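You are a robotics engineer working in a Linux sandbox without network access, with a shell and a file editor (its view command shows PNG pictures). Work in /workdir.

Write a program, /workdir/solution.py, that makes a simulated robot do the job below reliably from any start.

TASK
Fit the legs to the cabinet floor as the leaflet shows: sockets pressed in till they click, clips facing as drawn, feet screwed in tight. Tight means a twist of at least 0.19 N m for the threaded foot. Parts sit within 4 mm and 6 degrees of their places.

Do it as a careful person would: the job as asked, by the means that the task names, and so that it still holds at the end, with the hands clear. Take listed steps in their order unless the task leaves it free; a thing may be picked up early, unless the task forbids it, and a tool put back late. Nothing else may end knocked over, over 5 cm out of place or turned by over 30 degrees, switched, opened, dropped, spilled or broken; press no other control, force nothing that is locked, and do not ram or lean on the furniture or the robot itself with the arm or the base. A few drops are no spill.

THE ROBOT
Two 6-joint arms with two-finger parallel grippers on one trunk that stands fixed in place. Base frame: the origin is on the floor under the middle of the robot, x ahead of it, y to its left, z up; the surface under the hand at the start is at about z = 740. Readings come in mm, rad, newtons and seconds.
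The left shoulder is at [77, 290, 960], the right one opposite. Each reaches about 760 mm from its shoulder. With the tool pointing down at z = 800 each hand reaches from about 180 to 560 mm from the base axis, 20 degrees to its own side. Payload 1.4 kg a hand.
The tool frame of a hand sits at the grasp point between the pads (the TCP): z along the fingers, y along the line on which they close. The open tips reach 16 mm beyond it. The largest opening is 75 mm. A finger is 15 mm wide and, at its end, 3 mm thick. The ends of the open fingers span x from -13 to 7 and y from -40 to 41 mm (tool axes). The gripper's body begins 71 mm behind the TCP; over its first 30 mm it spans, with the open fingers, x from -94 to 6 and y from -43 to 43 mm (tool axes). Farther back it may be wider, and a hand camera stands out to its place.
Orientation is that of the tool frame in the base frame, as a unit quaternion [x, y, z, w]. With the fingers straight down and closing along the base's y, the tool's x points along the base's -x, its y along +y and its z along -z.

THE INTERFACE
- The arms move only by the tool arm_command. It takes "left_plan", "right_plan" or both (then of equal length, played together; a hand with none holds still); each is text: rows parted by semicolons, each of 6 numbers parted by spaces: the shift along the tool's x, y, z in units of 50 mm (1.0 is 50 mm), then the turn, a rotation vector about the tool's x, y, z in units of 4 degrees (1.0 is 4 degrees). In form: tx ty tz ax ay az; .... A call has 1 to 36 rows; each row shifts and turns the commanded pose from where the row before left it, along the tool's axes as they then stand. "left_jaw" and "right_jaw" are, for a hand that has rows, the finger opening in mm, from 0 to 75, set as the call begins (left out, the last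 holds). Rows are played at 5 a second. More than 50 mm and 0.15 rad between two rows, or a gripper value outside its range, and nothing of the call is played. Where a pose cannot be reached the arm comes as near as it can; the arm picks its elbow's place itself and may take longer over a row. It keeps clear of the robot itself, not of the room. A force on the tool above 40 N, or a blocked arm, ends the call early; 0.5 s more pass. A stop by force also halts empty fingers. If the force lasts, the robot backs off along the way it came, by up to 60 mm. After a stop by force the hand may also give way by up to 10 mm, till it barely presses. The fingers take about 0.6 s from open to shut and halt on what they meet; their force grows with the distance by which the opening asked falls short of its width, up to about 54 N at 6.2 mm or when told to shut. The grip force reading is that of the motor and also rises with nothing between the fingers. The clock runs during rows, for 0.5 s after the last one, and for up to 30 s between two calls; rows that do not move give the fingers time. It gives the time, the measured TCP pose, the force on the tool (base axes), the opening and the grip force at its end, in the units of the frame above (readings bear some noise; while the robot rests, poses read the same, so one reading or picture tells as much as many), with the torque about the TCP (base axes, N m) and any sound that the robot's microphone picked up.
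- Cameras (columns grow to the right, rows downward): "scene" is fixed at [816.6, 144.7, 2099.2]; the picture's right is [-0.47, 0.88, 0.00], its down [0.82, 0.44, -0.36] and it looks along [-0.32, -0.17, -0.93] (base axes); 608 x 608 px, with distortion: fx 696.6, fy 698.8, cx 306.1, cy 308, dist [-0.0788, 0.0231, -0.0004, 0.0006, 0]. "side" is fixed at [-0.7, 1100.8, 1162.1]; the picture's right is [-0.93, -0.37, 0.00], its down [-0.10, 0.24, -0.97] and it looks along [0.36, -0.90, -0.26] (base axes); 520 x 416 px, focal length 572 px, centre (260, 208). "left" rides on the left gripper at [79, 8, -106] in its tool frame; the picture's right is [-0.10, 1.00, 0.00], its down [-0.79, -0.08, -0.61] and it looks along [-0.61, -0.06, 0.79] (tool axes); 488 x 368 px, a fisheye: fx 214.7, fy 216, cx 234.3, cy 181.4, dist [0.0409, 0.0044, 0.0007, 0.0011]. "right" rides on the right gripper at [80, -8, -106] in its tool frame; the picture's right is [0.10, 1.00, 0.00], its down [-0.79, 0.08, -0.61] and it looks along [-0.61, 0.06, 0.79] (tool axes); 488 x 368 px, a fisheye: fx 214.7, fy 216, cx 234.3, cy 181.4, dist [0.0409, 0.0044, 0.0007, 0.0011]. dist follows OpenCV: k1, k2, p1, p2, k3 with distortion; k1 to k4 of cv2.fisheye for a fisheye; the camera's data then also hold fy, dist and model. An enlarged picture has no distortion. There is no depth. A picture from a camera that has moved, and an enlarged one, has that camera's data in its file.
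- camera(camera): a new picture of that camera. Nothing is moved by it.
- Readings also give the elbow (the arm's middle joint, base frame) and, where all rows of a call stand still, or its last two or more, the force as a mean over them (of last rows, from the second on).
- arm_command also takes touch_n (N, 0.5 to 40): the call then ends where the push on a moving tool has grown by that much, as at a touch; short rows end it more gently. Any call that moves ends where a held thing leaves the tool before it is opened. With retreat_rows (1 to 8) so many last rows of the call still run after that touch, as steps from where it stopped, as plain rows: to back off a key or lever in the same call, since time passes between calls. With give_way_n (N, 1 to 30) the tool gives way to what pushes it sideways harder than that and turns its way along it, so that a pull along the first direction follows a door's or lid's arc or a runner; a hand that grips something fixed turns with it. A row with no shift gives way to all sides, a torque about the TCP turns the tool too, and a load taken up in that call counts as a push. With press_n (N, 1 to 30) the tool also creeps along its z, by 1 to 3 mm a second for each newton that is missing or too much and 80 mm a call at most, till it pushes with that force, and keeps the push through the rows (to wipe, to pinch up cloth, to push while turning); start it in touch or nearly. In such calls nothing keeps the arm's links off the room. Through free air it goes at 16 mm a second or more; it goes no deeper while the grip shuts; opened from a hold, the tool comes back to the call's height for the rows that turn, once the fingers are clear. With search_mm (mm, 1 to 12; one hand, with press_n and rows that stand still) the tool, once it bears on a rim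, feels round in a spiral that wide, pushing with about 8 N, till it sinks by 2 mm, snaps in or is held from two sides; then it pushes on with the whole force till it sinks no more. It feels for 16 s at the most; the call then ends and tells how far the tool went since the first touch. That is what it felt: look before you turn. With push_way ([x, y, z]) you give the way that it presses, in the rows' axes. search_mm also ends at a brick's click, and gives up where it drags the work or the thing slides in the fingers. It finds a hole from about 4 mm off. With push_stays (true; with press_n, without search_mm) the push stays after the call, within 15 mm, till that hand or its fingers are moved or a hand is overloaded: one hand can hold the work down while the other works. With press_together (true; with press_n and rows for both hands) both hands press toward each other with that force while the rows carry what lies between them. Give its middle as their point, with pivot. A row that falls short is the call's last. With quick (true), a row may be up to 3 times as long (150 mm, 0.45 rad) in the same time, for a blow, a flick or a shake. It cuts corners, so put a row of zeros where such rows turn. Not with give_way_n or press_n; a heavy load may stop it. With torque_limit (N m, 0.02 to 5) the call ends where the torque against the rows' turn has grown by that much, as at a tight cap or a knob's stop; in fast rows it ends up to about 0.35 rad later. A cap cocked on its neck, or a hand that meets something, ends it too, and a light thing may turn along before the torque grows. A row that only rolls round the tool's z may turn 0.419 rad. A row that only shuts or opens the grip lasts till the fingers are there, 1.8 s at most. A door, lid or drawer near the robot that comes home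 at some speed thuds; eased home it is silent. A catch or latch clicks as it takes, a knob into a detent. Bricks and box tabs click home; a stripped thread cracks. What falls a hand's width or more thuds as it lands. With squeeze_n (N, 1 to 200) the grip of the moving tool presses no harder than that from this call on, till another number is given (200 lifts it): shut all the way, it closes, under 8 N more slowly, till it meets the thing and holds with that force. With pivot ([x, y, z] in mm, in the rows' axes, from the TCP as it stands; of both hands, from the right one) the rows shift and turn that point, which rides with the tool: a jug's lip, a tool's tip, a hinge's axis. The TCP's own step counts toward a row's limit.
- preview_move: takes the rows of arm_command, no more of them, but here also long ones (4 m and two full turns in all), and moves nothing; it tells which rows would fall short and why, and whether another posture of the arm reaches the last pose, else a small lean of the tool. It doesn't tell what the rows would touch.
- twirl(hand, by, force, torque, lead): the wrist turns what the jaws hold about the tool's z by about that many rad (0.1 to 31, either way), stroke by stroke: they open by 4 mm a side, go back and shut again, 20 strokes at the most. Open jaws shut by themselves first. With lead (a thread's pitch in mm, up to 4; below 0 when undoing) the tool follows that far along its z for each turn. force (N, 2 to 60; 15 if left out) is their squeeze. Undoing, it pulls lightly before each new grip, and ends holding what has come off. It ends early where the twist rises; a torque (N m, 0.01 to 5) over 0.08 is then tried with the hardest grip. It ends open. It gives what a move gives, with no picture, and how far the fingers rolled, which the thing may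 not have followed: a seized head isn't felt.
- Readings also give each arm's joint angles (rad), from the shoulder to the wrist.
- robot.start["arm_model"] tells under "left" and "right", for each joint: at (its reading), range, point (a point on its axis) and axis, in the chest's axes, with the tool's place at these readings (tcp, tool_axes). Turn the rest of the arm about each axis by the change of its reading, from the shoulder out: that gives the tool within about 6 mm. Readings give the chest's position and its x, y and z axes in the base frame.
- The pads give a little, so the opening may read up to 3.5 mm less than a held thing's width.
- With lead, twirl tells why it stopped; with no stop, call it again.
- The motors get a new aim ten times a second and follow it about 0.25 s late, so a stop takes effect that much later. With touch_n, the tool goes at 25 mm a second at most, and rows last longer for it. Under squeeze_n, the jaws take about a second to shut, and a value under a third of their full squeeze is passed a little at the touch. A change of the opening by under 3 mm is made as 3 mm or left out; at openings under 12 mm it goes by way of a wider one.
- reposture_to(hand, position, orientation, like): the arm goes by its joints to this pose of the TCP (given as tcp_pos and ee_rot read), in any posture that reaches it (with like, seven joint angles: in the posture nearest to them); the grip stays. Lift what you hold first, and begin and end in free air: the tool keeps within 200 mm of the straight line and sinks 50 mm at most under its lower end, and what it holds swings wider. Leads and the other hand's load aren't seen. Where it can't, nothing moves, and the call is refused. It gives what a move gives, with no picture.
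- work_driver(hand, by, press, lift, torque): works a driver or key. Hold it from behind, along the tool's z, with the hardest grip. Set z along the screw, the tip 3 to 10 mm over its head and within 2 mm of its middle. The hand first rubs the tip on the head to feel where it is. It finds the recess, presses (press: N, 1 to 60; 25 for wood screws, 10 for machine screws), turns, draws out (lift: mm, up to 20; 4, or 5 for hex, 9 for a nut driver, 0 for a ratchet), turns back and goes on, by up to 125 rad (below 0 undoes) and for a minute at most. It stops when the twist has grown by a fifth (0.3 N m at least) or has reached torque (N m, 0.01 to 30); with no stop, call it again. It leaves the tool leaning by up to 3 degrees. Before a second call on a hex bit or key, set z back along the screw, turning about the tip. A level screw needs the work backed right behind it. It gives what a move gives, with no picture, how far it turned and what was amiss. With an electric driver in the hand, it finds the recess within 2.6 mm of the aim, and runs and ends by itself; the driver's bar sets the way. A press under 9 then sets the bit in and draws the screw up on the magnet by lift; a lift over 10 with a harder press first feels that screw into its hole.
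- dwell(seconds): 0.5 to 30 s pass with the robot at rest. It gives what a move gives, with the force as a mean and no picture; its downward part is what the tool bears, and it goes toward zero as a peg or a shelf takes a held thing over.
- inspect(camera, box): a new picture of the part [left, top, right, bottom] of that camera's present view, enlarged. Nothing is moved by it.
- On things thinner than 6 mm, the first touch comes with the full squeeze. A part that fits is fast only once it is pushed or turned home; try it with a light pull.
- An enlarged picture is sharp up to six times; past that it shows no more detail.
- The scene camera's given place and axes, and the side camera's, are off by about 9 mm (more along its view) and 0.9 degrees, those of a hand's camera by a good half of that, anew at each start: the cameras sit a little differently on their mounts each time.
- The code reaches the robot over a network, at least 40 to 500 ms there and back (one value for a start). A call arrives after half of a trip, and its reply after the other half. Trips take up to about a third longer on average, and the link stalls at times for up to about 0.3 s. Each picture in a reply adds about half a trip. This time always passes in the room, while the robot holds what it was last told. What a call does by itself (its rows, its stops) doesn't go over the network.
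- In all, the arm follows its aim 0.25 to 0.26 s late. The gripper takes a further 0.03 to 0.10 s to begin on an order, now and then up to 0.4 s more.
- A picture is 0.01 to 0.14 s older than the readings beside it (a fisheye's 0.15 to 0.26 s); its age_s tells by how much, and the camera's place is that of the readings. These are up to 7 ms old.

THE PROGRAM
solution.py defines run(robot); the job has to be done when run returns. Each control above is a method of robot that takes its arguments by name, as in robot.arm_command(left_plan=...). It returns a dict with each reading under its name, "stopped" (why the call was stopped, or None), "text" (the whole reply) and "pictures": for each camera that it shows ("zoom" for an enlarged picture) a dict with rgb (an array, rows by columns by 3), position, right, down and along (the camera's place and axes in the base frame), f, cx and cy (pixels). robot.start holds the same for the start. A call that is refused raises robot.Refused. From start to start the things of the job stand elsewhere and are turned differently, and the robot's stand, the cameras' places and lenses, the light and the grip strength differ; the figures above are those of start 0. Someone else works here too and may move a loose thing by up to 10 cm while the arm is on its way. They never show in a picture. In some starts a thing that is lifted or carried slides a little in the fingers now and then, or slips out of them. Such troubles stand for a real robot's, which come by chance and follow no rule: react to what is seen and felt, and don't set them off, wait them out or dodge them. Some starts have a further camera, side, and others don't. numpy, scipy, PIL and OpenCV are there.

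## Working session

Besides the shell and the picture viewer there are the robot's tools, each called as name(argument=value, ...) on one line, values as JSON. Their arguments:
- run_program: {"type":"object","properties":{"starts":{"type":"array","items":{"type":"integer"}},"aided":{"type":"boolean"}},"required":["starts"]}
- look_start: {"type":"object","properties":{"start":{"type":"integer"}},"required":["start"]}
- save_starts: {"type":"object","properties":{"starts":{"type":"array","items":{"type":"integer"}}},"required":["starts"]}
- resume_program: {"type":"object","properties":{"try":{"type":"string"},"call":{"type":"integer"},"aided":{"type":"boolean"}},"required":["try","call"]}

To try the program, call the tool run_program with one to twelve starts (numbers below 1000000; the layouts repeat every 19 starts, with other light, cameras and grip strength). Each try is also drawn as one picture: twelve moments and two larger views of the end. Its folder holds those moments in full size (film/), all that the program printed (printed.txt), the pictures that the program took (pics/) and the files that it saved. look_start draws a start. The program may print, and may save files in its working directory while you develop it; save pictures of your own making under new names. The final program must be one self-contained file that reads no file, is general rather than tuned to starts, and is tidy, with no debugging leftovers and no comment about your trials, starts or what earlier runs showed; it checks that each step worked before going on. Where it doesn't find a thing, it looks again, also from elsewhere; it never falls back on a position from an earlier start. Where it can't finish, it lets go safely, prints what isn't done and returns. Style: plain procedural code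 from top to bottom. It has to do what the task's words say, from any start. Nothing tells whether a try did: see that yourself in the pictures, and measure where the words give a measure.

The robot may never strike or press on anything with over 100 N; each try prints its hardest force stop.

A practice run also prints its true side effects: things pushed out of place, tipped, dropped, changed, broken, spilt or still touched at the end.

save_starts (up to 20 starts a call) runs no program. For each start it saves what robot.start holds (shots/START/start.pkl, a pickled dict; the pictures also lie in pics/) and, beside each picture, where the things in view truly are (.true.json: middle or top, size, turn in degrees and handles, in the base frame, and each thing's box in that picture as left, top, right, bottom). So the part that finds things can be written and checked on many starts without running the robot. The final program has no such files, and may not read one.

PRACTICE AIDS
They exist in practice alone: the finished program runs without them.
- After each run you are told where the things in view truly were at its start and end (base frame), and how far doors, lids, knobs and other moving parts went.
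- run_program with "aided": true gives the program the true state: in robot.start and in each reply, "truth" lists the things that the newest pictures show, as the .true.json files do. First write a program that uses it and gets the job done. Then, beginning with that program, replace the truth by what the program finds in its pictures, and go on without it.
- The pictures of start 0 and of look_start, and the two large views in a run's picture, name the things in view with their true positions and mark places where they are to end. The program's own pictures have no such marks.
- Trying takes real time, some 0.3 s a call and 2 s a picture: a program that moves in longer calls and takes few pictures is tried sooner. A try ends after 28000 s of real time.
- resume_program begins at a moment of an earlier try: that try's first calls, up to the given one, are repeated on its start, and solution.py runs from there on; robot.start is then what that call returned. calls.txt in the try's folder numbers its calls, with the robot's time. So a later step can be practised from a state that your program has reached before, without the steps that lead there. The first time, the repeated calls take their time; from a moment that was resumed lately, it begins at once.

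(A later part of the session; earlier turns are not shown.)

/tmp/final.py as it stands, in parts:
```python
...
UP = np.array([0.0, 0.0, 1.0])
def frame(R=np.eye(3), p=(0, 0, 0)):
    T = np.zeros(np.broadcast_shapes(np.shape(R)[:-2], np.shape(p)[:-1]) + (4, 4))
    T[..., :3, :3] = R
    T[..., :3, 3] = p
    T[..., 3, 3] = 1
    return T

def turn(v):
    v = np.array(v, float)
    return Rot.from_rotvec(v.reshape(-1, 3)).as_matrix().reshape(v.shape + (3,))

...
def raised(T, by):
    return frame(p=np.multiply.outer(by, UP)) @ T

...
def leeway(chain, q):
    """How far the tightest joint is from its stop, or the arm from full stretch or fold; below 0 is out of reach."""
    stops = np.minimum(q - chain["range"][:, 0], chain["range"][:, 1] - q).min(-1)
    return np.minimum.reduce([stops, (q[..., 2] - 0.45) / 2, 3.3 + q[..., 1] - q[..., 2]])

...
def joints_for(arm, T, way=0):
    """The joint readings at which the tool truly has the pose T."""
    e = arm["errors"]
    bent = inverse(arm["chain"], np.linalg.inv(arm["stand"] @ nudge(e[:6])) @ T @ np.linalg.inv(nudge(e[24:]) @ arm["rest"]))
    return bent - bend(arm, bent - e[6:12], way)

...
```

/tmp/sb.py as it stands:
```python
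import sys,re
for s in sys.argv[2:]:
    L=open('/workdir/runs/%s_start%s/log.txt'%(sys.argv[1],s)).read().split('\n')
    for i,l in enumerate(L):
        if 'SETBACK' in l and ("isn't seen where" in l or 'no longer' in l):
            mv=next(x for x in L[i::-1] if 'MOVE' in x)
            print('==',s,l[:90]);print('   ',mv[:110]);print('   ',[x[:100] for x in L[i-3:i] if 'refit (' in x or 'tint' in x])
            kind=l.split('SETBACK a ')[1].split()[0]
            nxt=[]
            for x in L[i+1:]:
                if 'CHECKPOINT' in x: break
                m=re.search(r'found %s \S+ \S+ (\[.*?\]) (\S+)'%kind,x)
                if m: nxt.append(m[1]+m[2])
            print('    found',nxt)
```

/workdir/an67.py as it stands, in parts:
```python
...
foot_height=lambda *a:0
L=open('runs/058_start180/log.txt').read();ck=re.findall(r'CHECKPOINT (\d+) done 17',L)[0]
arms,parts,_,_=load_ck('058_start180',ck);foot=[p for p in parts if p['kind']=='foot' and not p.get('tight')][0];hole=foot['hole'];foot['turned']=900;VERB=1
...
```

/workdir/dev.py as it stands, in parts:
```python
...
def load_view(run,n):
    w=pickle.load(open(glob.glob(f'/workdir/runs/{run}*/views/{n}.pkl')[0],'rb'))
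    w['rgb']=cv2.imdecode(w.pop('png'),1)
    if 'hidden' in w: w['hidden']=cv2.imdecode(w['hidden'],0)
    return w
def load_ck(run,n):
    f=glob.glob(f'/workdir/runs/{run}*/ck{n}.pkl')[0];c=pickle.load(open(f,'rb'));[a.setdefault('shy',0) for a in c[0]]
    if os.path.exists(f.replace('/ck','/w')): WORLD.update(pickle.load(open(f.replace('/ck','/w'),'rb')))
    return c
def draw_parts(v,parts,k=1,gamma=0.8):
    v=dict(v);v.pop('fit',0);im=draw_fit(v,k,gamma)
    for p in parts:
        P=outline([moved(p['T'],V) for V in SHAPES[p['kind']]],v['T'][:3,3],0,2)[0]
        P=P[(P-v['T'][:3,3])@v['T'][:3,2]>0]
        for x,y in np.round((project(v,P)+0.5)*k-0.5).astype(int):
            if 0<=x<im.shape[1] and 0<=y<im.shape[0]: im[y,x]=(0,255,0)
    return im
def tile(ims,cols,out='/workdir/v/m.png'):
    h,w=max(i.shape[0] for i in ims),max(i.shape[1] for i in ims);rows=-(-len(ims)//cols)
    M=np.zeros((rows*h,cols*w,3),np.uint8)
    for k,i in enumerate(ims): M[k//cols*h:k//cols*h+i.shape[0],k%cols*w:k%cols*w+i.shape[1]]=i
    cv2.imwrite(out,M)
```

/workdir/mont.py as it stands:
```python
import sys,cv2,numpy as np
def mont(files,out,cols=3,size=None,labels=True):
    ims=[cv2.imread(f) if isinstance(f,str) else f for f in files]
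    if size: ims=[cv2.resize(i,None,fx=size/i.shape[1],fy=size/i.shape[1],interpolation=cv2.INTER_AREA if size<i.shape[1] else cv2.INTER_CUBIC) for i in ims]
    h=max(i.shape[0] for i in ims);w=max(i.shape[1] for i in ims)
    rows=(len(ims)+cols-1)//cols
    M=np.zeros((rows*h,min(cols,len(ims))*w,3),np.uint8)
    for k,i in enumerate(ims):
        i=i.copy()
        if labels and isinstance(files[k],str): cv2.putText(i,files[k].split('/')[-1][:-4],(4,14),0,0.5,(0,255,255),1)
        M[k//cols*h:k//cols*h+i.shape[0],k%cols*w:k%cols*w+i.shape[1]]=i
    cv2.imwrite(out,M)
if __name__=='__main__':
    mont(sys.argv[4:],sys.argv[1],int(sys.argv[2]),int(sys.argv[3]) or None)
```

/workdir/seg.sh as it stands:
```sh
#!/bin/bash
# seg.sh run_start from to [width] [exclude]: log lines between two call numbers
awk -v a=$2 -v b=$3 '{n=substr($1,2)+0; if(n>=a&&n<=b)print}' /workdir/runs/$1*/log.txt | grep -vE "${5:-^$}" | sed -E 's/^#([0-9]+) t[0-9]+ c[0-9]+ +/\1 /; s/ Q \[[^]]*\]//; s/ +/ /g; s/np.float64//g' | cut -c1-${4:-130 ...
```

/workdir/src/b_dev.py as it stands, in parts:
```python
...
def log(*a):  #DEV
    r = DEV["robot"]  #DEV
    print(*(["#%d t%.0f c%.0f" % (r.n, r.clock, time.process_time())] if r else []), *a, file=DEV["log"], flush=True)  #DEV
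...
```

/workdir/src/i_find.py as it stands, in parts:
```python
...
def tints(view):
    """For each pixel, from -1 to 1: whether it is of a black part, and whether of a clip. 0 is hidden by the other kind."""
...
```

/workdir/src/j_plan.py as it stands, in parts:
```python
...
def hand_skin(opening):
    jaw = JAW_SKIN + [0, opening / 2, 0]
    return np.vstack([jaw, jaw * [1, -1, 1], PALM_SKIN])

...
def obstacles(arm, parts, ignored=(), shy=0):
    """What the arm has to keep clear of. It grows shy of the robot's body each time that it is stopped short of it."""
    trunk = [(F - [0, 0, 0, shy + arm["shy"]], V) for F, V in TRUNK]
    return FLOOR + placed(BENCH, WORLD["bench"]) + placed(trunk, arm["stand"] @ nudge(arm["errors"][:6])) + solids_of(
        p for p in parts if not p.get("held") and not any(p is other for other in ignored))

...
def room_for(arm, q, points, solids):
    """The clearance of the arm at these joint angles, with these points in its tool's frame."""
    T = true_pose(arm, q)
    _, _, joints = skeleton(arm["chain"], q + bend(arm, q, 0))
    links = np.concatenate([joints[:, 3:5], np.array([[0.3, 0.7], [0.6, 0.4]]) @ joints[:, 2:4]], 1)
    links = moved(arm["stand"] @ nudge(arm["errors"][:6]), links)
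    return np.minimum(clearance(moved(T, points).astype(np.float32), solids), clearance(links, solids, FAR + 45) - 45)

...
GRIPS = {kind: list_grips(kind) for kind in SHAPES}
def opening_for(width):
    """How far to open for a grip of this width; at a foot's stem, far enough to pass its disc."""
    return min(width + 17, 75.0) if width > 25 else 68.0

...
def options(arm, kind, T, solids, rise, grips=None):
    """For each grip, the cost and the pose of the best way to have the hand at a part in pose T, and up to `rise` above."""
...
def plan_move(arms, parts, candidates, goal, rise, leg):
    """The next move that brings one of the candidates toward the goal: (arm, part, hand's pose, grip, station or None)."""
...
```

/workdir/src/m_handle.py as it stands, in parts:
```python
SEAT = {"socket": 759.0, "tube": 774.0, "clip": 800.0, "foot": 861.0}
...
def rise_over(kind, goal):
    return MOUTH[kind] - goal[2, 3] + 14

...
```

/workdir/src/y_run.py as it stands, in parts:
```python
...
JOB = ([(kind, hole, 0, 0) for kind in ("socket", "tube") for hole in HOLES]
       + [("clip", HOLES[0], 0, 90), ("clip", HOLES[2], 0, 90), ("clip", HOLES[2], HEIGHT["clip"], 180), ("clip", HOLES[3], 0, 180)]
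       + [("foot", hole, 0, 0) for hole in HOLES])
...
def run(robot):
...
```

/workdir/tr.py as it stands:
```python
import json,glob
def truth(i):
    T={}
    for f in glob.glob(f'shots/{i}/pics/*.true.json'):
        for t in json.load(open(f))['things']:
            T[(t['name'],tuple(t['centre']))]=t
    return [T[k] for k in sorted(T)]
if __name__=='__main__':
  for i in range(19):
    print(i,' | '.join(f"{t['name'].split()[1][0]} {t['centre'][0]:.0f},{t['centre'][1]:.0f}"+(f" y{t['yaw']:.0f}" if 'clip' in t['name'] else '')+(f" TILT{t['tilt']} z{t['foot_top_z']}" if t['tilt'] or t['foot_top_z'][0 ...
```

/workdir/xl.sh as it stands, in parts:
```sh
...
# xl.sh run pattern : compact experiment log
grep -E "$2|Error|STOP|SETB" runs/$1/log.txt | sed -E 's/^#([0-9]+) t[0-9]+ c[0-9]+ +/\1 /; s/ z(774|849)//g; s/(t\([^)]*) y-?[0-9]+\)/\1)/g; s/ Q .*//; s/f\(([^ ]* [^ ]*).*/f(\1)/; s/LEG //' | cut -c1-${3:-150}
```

View /workdir/v/m.png

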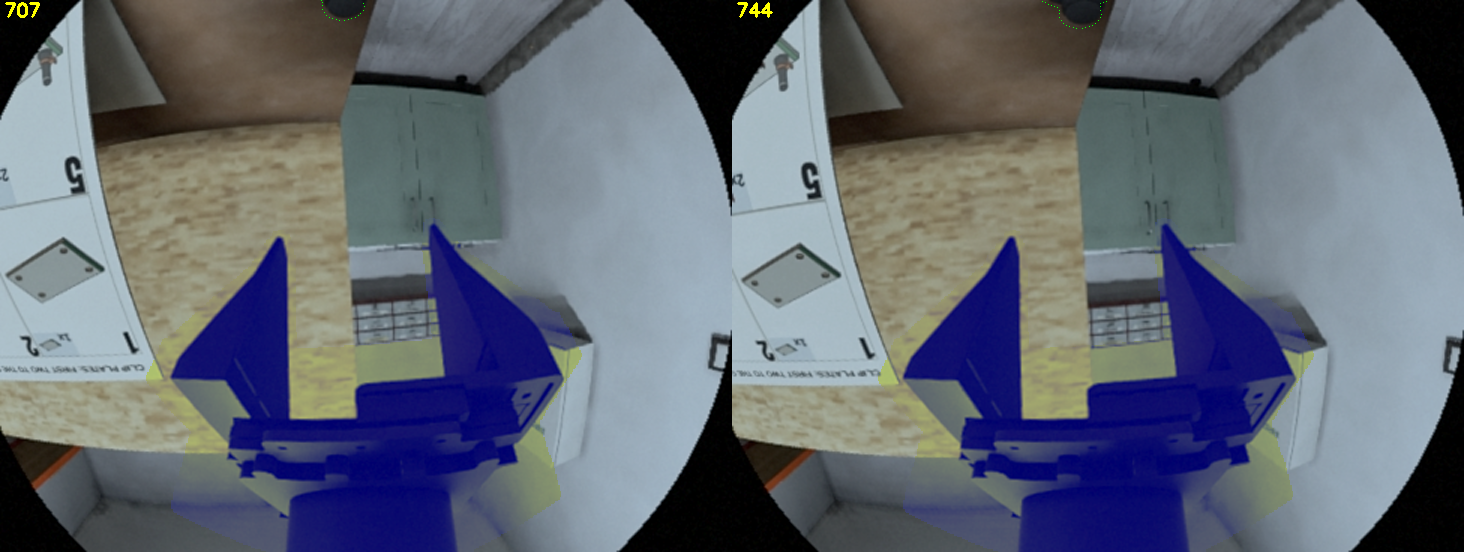

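```bash
cd /workdir; for s in 212 227; do grep -n -B7 -A3 "SETBACK \(a move\|there is\)" runs/059_start$s/log.txt | sed -E 's/^[0-9]+[-:]#([0-9]+) t[0-9]+ c[0-9]+ +/\1 /; s/ Q \[[^]]*\]//; s/ +/ /g' | cut -c1-190; done; python3 /tmp/sb.py 059 212 213 221 226 227 | cut -c1-220
```

```text
1218 settle 1.8 [ 1. -9. 5. -2. 3. 0.]
1219 settle 0.9 [ 3. -6. 4. 1. -3. 2.]
1222 creep [ 0. 4. 1. -5. 4. 0.] [-2.8 0. 1.2]
1223 LEG lifted c(-11 2 z800 t1 y-102) t(1 0 z774 t1 y-96) f(2 -1 z849 t1 y-105)
1225 creep [-12. -6. -13. 0. -0. -4.] [-0.2 2. 0.9]
1226 LEG drawn c(-11 1 z800 t0 y-96) t(1 0 z774 t0 y-96) f(1 0 z849 t0 y-105)
1228 STOP None ["right hand out of reach, approached as far as the arm can: row 8 (row 8: the arm would meet the robot's body; short by 4.0 mm and 0.0 rad)"]
1228 SETBACK a move was stopped 
1229 relieved r [ -96. -105.2 842.9] F [-0.1, -1.7, 1.1] w 74.9 
1232 CHECKPOINT 1232 done 20
1233 floor (-0.0 -0.3 0.0 | 0.0 0.0 0.0) 226 226 [0.07 0.08]
1137 STOP None ["right hand out of reach, approached as far as the arm can: row 1 (row 1: the arm would meet the robot's body; short by 13.0 mm and 0.017 rad)"]
1137 settle 1.5 [ 3. 2. -2. 5. 3. 1.]
1139 creep [ -1. 0. -12. -20. -8. -4.] [-0. 1.3 1.8]
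1140 LEG lifted c(-1 13 z800 t0 y-176) c(-13 0 z811 t11 y-94) t(0 0 z774 t0 y-127) f(0 0 z849 t0 y153)
1141 creep [-1. 3. 9. 8. -3. 0.] [-1.6 0.4 0.6]
1142 LEG drawn c(-1 13 z800 t0 y-176) c(-12 0 z812 t6 y-92) t(0 0 z774 t0 y-127) f(0 0 z849 t0 y153)
1145 LEG left c(-1 13 z800 t0 y-175) c(-13 0 z811 t8 y-92) t(0 0 z774 t0 y-127) f(0 0 z849 t0 y153)
1145 SETBACK there is no clear way for the arm 
1146 relieved r [-140. 150.7 856.9] F [-0.6, -4.3, -1.2] w 0.0 
1148 SETBACK there is no clear way for the arm 
1149 relieved r [-148.7 145.9 889.6] F [0.6, 1.0, -0.4] w 10.9 
1153 CHECKPOINT 1153 done 20
1154 floor (0.1 -0.3 0.0 | 0.0 0.0 0.0) 256 257 [0.06 0.08]
== 212 #496 t803 c71 SETBACK a foot isn't seen where it was 
    #470 t725 c69 MOVE ('foot', (-85.0, -160.0), 0, 0) left [232. 397. 762.] pitch 50 w 22 [[-0.0, -0.99, 0.14], [
    ['#496 t803 c71   refit (-6.4 2.0 0.2 | 1.3 4.0 2.2) 0.01']
    found ['[ -4.  33. 789.]0.77']
== 213 #534 t848 c46 SETBACK a foot isn't seen where it was 
    #501 t782 c42 MOVE ('foot', (-85.0, -160.0), 0, 0) left [168. 399. 759.] pitch 18 w 55.4 
    ['#534 t848 c46   refit (1.9 -1.2 3.6 | -1.4 -0.0 0.8) 0.06']
    found ['[-86.  65. 789.]0.57']
== 221 #466 t732 c81 SETBACK a tube isn't seen where it was 
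    #464 t729 c81 MOVE ('tube', (85.0, 160.0), 0, 0) left [-73.  58. 823.] pitch 25 w 32 
    ['#466 t732 c81    tint tube [108. 262. 804.] 1537 0.08571193', '#466 t732 c81   refit (1.7 0.2 0.4 | -0.0 0.0 0.0) 0.16']
    found ['[  43. -262.  804.]0.70', '[ 109. -261.  804.]0.70', '[-79.  65. 822.]0.66', '[108. 262. 805.]0.41', '[-79.  65. 822.]0.72', '[  43. -261.  804.]0.70', '[ 108. -261.  804.]0.64', '[108. 262. 804.]0.46']
== 226 #79 t201 c48 SETBACK a socket isn't seen where it was 
    #73 t163 c47 MOVE ('socket', (85.0, 160.0), 0, 0) left [-120.  272.  772.] pitch 0 w 41 
    ['#79 t201 c48    tint socket [-121.  272.  772.] 2736 -0.16613549', '#79 t201 c48   refit (-0.3 0.2 -0.0 | 0.0 -0.0 0.0) 0.01']
    found ['[ -35. -272.  772.]0.94', '[-142. -264.  772.]0.92', '[-35. 272. 772.]0.88', '[-96. 254. 772.]0.84', '[ -35. -272.  772.]0.96', '[-142. -264.  772.]0.94', '[-35. 272. 772.]0.91', '[-96. 254. 772.]0.83']
== 226 #350 t769 c98 SETBACK a tube isn't seen where it was 
    #348 t764 c98 MOVE ('tube', (-85.0, 160.0), 0, 0) right [ 139. -284.  804.] pitch 10 w 32 
    ['#350 t769 c98   refit (0.3 1.3 -0.1 | 0.0 -0.0 -0.0) 0.15']
    found ['[218. 412. 756.]0.60', '[ 139. -284.  805.]0.44', '[217. 411. 756.]0.63', '[ 139. -284.  804.]0.39']
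== 226 #458 t1048 c149 SETBACK a foot is no longer where it was 
    #451 t1012 c147 MOVE ('tube', (-85.0, -160.0), 0, 0) left [217. 411. 756.] pitch 20 w 32 [[-0.0, -1.0, 0.0], [
    ['#458 t1048 c149    tint foot [120. 345. 774.] 8727 -0.69344616']
    found ['[  37. -377.  774.]0.81', '[120. 345. 774.]0.80', '[ 120. -345.  774.]0.79', '[ 81. 421. 774.]0.82']
== 227 #51 t85 c21 SETBACK a socket isn't seen where it was 
    #45 t62 c20 MOVE ('socket', (85.0, 160.0), 0, 0) left [ -5. 257. 772.] pitch 0 w 41 
    ['#51 t85 c21    tint socket [ -5. 257. 772.] 2880 -0.30934465', '#51 t85 c21   refit (-0.8 -2.0 -0.0 | 0.0 -0.0 -0.0) 0.00']
    found ['[-11. 287. 772.]0.93', '[ -35. -272.  772.]0.94', '[-120.  272.  772.]0.88', '[-127. -279.  772.]0.89']
```

```bash
cd /workdir; for d in runs/059_start*; do echo "$(basename $d) poor $(grep -c ' poor' $d/log.txt) rubs $(grep -c ' RUB' $d/log.txt) jogs $(grep -c ' JOG' $d/log.txt) failed $(grep -c FAILED $d/log.txt) stops $(grep ' STOP' $d/log.txt | grep -vc blocked) $(grep 'LEG end' $d/log.txt | grep -oE 'c\([^)]*\)' | tr '\n' ' ')"; done; grep -h -A1 " poor" runs/059_start*/log.txt | grep " look " | awk '{split($5,a,"/"); if (a[1]>120 && a[1]>0.6*a[2]) print}' | cut -c1-130 | head -30; grep -h "HEARD" runs/059*/log.txt
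```

```text
059_start210 poor 12 rubs 9 jogs 2 failed 1 stops 0 c(0 11 z800 t0 y-178) c(1 13 z800 t0 y177) c(-12 0 z814 t0 y-88) c(-11 0 z800 t0 y-92) 
059_start212 poor 6 rubs 10 jogs 2 failed 0 stops 1 c(0 11 z800 t0 y-180) c(-1 14 z800 t0 y-177) c(-12 0 z814 t0 y-89) c(-11 0 z800 t0 y-88) 
059_start213 poor 9 rubs 11 jogs 3 failed 1 stops 0 c(0 11 z800 t0 y179) c(1 12 z800 t0 y176) c(-12 -1 z814 t0 y-88) c(-11 0 z800 t0 y-90) 
059_start216 poor 25 rubs 0 jogs 0 failed 2 stops 0 c(0 14 z796 t13 y179) c(-1 14 z800 t1 y180) c(-15 1 z810 t15 y-91) c(-17 -1 z799 t2 y-90) 
059_start218 poor 0 rubs 5 jogs 0 failed 0 stops 0 c(0 12 z800 t0 y178) c(1 11 z800 t0 y-180) c(-11 0 z814 t0 y-91) c(-11 1 z800 t0 y-94) 
059_start221 poor 9 rubs 10 jogs 1 failed 2 stops 0 c(0 11 z800 t0 y-180) c(0 14 z800 t0 y-176) c(-12 0 z814 t0 y-89) c(-11 0 z800 t0 y-88) 
059_start222 poor 6 rubs 9 jogs 2 failed 0 stops 0 c(0 11 z800 t0 y-179) c(0 13 z800 t0 y-179) c(-12 0 z814 t0 y-90) c(-12 -1 z800 t0 y-86) 
059_start225 poor 6 rubs 6 jogs 2 failed 0 stops 0 c(0 11 z800 t0 y-179) c(0 13 z800 t0 y-179) c(-11 1 z814 t0 y-94) c(-11 -1 z800 t0 y-88) 
059_start226 poor 18 rubs 10 jogs 4 failed 0 stops 0 c(0 12 z800 t0 y-180) c(1 13 z800 t0 y177) c(-11 0 z814 t0 y-92) c(-11 1 z800 t0 y-93) 
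059_start227 poor 12 rubs 13 jogs 6 failed 0 stops 5 c(-1 11 z800 t0 y-177) c(0 13 z800 t0 y-179) c(-12 0 z814 t0 y-93) c(-11 1 z800 t0 y-92) 
#656 t1037 c41   look 227/245 (10.9 -1.2 5.9 | 0.5 2.1 -0.1) (2.5 0.0 1.2 | 0.1 0.4 0.0)
```

```bash
cd /workdir; python3 - <<'E'
from dev import *
import re
ims=[]
for run,n in(('059_start226',350),('059_start221',466)):
    cks=[int(c) for c in re.findall(r'CHECKPOINT (\d+)',open('runs/%s/log.txt'%run).read())];ck=max(c for c in cks if c<n)
    arms,parts,_,_=load_ck(run,ck);v=load_view(run,n);ims+=[draw_parts(v,parts,1.4),cv2.resize(np.repeat((127*(tints(v)[...,:1]+1)).astype(np.uint8),3,2),None,fx=1.4,fy=1.4)]
tile(ims,2)
E
for s in 210 213 216 221; do grep -B7 "FAILED" runs/059_start$s/log.txt | grep -E "FAILED|enter|seat |touch|push|held|hover|zoom" | sed -E 's/^#([0-9]+) t[0-9]+ c[0-9]+ +/\1 /; s/ Q \[[^]]*\]//; s/ +/ /g' | cut -c1-130; done
```

```text
326 held (-1.5 -0.2 -2.1 | -0.3 0.2 -0.1) 7.9 177 215 1
327 zoom (-1.1 -0.3 -2.6 | -0.6 0.0 -0.1) 7.8 173 228 swell -0.1
327 truth held clip [-56. 125. 933.] est-truth [0.7 0.6 3.9] tilt 1/0.6 yaw -171.0/-171.1 [926.0, 941.0]
327 FAILED to put in
521 held (0.0 0.0 0.0 | 0.0 0.0 0.0) 0.0 0 0 9
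522 zoom (-2.2 -0.4 3.6 | -0.1 2.7 0.2) 0.0 83 141 swell -0.0
522 truth held foot [ 50. -27. 927.] est-truth [-1.3 -0.8 -2.2] tilt 2/3.1 yaw -129.0 [904.0, 950.0]
522 FAILED to put in
377 truth held tube [-53. -41. 877.] est-truth [ 2.2 1. -1.5] tilt 3/0.5 yaw -89.0 [824.0, 930.0]
380 truth hover tube [ -87. -163. 857.] est-truth [ 1.8 0.7 -0.8] tilt 2/0.3 yaw -90.0 [804.0, 910.0]
381 enter 10.5 r [ -85.4 -163.6 876.6] F [0.13, 1.4, 11.78] w 30.4 
384 FAILED to put in
614 truth hover foot [ 84. -161. 909.] est-truth [0.4 0.7 0.1] tilt 1/0.3 yaw -68.0 [887.0, 932.0]
615 enter 6.9 r [ 86.4 -160.8 912.8] F [7.78, 2.01, 1.82] w 54.2 
618 FAILED to put in
335 truth held tube [ 6. 86. 875.] est-truth [ 2.2 -1.6 -1.6] tilt 3/0.3 yaw -10.0 [822.0, 928.0]
338 truth hover tube [ 81. 160. 859.] est-truth [ 2.5 -2.1 -1.9] tilt 3/0.3 yaw -10.0 [805.0, 912.0]
339 enter 9.2 l [ 83.3 158.4 875.1] F [8.39, -3.55, 3.24] w 30.7 
342 FAILED to put in
447 truth hover tube [ 82. 160. 858.] est-truth [ 2.6 -1.5 -1.3] tilt 2/0.1 yaw -10.0 [805.0, 912.0]
448 enter 9.5 l [ 81.4 159.9 874.2] F [9.0, -4.03, 3.11] w 30.6 
451 FAILED to put in
```

View /workdir/v/m.png

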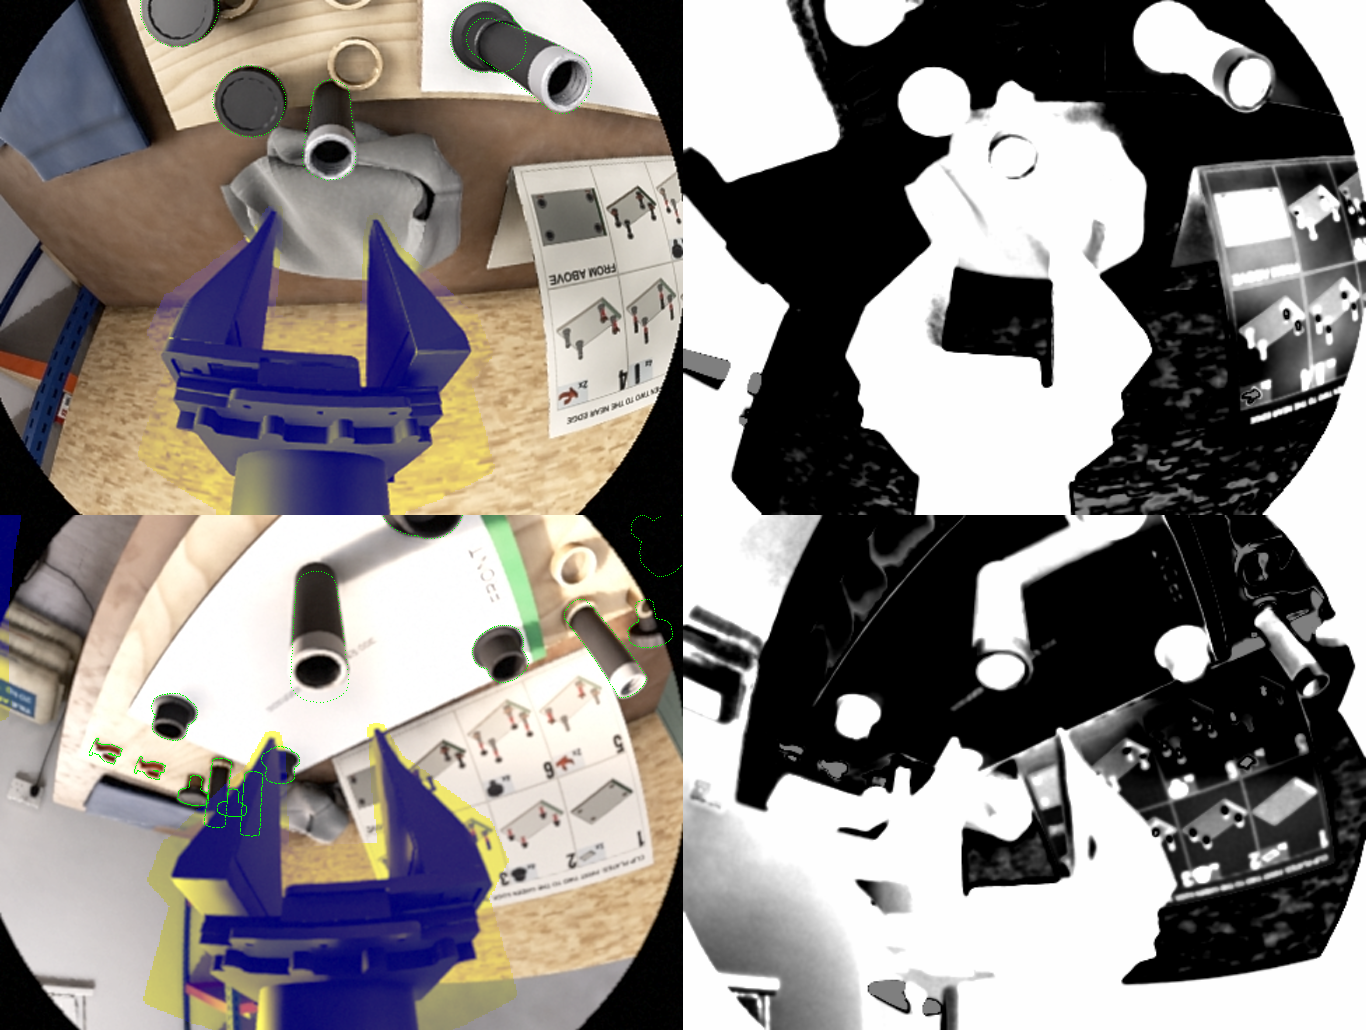

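```bash
cd /workdir; cat > an69.py <<'E'
exec(open('dev.py').read())
import re,sys
log=lambda *a:0
for run,n in(('059_start221',342),('059_start221',451),('059_start216',384),('059_start216',618),('059_start210',327),('059_start213',522)):
    L=open('runs/%s/log.txt'%run).read();cks=[int(c) for c in re.findall(r'CHECKPOINT (\d+)',L)];ck=max(c for c in cks if c<n);ck2=min(c for c in cks if c>n)
    arms,parts,_,_=load_ck(run,ck);g={};exec(open('src/y_run.py').read().split('def set_aside')[0],globals())
    step=[s for s in JOB if not any(p.get('step')==s for p in parts)][0];kind,hole,height,heading=step
    goal=frame(turn(np.radians(heading)*UP),[*hole,SEAT[kind]+height]);rise=rise_over(kind,goal);leg=[p for p in parts if p.get('hole')==hole]
    arm,part,tool,grip,st=plan_move(arms,parts,[p for p in parts if p['kind']==kind and not p.get('hole')],goal,rise,leg)
    cost,tools=options(arm,kind,goal,obstacles(arm,parts,leg),rise);T=tools[grip]
    q=joints_for(arm,raised(T,np.array([0,.4*rise,rise])));w=GRIPS[kind][grip][1]
    print(run[-3:],n,kind,hole,arm['hand'],'pitch %.0f cost %.1f'%(np.degrees(np.arccos(-T[2,2])),cost[grip]),'spare',leeway(arm['chain'],q),'q3',q[:,2],'room',room_for(arm,q,hand_skin(opening_for(w)),obstacles(arm,parts,leg)),'finite grips',np.isfinite(cost).sum())
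E
python3 an69.py; ./seg.sh 059_start221 326 342 150 | grep -v "floor\|settle"
```

```text
221 342 tube (85.0, 160.0) left pitch 25 cost 4.8 spare [0.25 0.22 0.17] q3 [0.95 0.9  0.8 ] room [30. 30. 30.] finite grips 77
221 451 tube (85.0, 160.0) left pitch 25 cost 4.8 spare [0.25 0.22 0.17] q3 [0.95 0.9  0.8 ] room [30. 30. 30.] finite grips 76
216 384 tube (-85.0, -160.0) right pitch 25 cost 3.7 spare [0.81 0.79 0.76] q3 [2.07 2.03 1.97] room [30. 30. 30.] finite grips 107
216 618 foot (85.0, -160.0) right pitch 25 cost 5.2 spare [0.22 0.19 0.13] q3 [0.89 0.83 0.72] room [30. 30. 30.] finite grips 50
210 327 clip (-85.0, 160.0) right pitch 5 cost 4.7 spare [0.15 0.15 0.16] q3 [1.72 1.65 1.51] room [30. 30. 30.] finite grips 77
213 522 foot (-85.0, -160.0) left pitch 80 cost 15.7 spare [0.62 0.62 0.62] q3 [2.24 2.23 2.21] room [30. 30. 30.] finite grips 62
328 look 123/126 (0.6 -0.9 -1.2 | -0.3 -0.2 -0.0) (0.0 -0.3 0.1 | -0.0 0.0 -0.0)
328 truth hover tube [ 83. 163. 860.] est-truth [ 2.4 -1.1 -2.1] tilt 2/0.1 yaw -10.0 [806.0, 913.0]
329 enter 9.3 l [ 85.2 162.1 875.3] F [8.15, -3.88, 4.18] w 30.7 
330 relieved l [ 84.8 161.5 874.9] F [-4.2, 2.6, 1.4] w 30.7 
334 look 137/149 (-0.1 0.1 0.5 | -0.0 -0.1 -0.1) (-0.1 0.2 0.4 | 0.0 -0.0 -0.0)
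334 held (-0.7 -0.3 1.0 | -0.1 -0.0 0.1) -0.0 139 149 1
335 zoom (-0.0 -0.1 -0.0 | -0.0 -0.0 0.0) -0.0 141 161 swell 2.1
335 truth held tube [ 6. 86. 875.] est-truth [ 2.2 -1.6 -1.6] tilt 3/0.3 yaw -10.0 [822.0, 928.0]
338 look 117/121 (0.9 -0.8 -0.9 | -0.2 -0.2 0.0) (0.3 -0.3 -0.2 | -0.0 0.0 0.0)
338 truth hover tube [ 81. 160. 859.] est-truth [ 2.5 -2.1 -1.9] tilt 3/0.3 yaw -10.0 [805.0, 912.0]
339 enter 9.2 l [ 83.3 158.4 875.1] F [8.39, -3.55, 3.24] w 30.7 
340 relieved l [ 83.2 157.9 874.7] F [-3.9, 0.8, 1.3] w 30.7 
342 FAILED to put in
```

```bash
cd /workdir && ls && cat dev.json && wc -l src/*.py
```

```text
an1.py
an10.py
an11.py
an12.py
an13.py
an14.py
an15.py
an16.py
an17.py
an18.py
an19.py
an2.py
an20.py
an21.py
an22.py
an23.py
an24.py
an25.py
an26.py
an27.py
an28.py
an29.py
an3.py
an30.py
an31.py
an32.py
an33.py
an34.py
an35.py
an36.py
an37.py
an38.py
an39.py
an4.py
an40.py
an41.py
an42.py
an43.py
an44.py
an45.py
an46.py
an47.py
an48.py
an49.py
an5.py
an50.py
an51.py
an52.py
an53.py
an54.py
an55.py
an56.py
an57.py
an58.py
an59.py
an6.py
an60.py
an61.py
an62.py
an63.py
an64.py
an65.py
an66.py
an67.py
an68.py
an69.py
an7.py
an8.py
an9.py
build.py
cal.pkl
cl.py
ct.py
cu.py
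dev.bak
dev.json
dev.py
ed.py
exp_batch.py
exp_calib.py
exp_common.py
exp_ladder057.py
exp_old.py
exp_rub044.py
fl.py
kv.py
lg.sh
lint.py
mem.log
mem.py
mont.py
o_clips_048.py
o_clips_052.py
o_clips_face047.py
o_clips_sweep049.py
old_locate.py
old_rays.py
pics
rb.py
runs
seg.sh
shots
so.py
solution.py
src
src_old_ctx10
src_old_ctx11
src_old_ctx16
src_old_ctx17
src_old_ctx2
src_old_ctx3
src_old_ctx4
src_old_ctx5
src_old_ctx6
src_old_ctx7
src_old_ctx8
src_old_ctx9
start0
sv.py
t1.py
t2.py
t3.py
t4.py
t5.py
t6.py
t7.py
tight.py
tr.py
v
watch.sh
x1.py
x10.py
x11.py
x12.py
x2.py
x3.py
x4.py
x5.py
x6.py
x7.py
x8.py
x9.py
xcommon.py
xl.sh
{"until":99,"tmax":5500}
   102 src/a_kin.py
    34 src/b_cam.py
    33 src/b_dev.py
   131 src/c_fit.py
   108 src/d_shapes.py
    50 src/e_locate.py
    83 src/f_arm.py
   102 src/g_move.py
    72 src/h_look.py
   202 src/i_find.py
   206 src/j_plan.py
    74 src/k_travel.py
   111 src/l_survey.py
   218 src/m_handle.py
   129 src/n_screw.py
   246 src/o_clips.py
   109 src/y_run.py
    50 src/z_dev.py
  2060 total
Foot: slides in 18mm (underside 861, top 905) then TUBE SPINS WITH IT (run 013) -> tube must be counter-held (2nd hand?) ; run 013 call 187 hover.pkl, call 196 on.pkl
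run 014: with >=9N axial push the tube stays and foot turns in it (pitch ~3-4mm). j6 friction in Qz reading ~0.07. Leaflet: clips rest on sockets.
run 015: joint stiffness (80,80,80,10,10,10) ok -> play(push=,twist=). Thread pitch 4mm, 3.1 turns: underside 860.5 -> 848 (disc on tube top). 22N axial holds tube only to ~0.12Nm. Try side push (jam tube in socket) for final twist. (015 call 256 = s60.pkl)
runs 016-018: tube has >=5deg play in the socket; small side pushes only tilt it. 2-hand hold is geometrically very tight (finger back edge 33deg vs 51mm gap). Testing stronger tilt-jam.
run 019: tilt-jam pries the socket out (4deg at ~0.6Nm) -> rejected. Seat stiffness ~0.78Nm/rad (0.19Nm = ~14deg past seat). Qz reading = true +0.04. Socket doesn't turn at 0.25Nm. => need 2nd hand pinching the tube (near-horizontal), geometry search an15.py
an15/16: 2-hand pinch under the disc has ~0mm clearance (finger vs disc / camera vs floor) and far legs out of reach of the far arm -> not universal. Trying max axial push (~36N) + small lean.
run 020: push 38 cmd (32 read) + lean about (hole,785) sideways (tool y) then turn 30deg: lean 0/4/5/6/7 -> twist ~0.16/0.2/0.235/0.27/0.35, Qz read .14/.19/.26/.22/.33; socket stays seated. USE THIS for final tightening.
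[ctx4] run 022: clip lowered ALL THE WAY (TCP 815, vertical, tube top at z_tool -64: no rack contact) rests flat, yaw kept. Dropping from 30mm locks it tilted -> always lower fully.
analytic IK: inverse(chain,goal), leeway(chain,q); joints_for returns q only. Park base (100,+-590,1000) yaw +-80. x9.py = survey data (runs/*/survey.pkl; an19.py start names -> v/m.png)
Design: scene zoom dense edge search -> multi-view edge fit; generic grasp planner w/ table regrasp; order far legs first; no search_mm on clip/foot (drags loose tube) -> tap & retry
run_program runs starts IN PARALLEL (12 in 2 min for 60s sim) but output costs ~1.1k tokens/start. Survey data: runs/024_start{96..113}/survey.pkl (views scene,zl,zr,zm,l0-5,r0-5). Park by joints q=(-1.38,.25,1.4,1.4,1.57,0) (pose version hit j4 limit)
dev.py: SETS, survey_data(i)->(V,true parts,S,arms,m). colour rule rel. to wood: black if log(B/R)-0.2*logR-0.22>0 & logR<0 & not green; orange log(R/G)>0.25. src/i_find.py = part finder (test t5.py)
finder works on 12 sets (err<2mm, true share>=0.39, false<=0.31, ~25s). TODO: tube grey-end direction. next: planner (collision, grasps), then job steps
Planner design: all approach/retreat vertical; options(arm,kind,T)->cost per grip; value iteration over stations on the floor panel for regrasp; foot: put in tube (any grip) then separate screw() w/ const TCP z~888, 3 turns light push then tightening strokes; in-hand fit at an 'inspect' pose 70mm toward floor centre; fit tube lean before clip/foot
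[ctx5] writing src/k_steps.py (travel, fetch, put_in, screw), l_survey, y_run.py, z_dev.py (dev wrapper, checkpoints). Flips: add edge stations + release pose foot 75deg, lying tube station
run 025 (start 14): first 4 sockets OK with k_travel,l_survey,m_handle,n_screw,y_run,z_dev; dev.json {until,resume}; log in runs/*/log.txt
```

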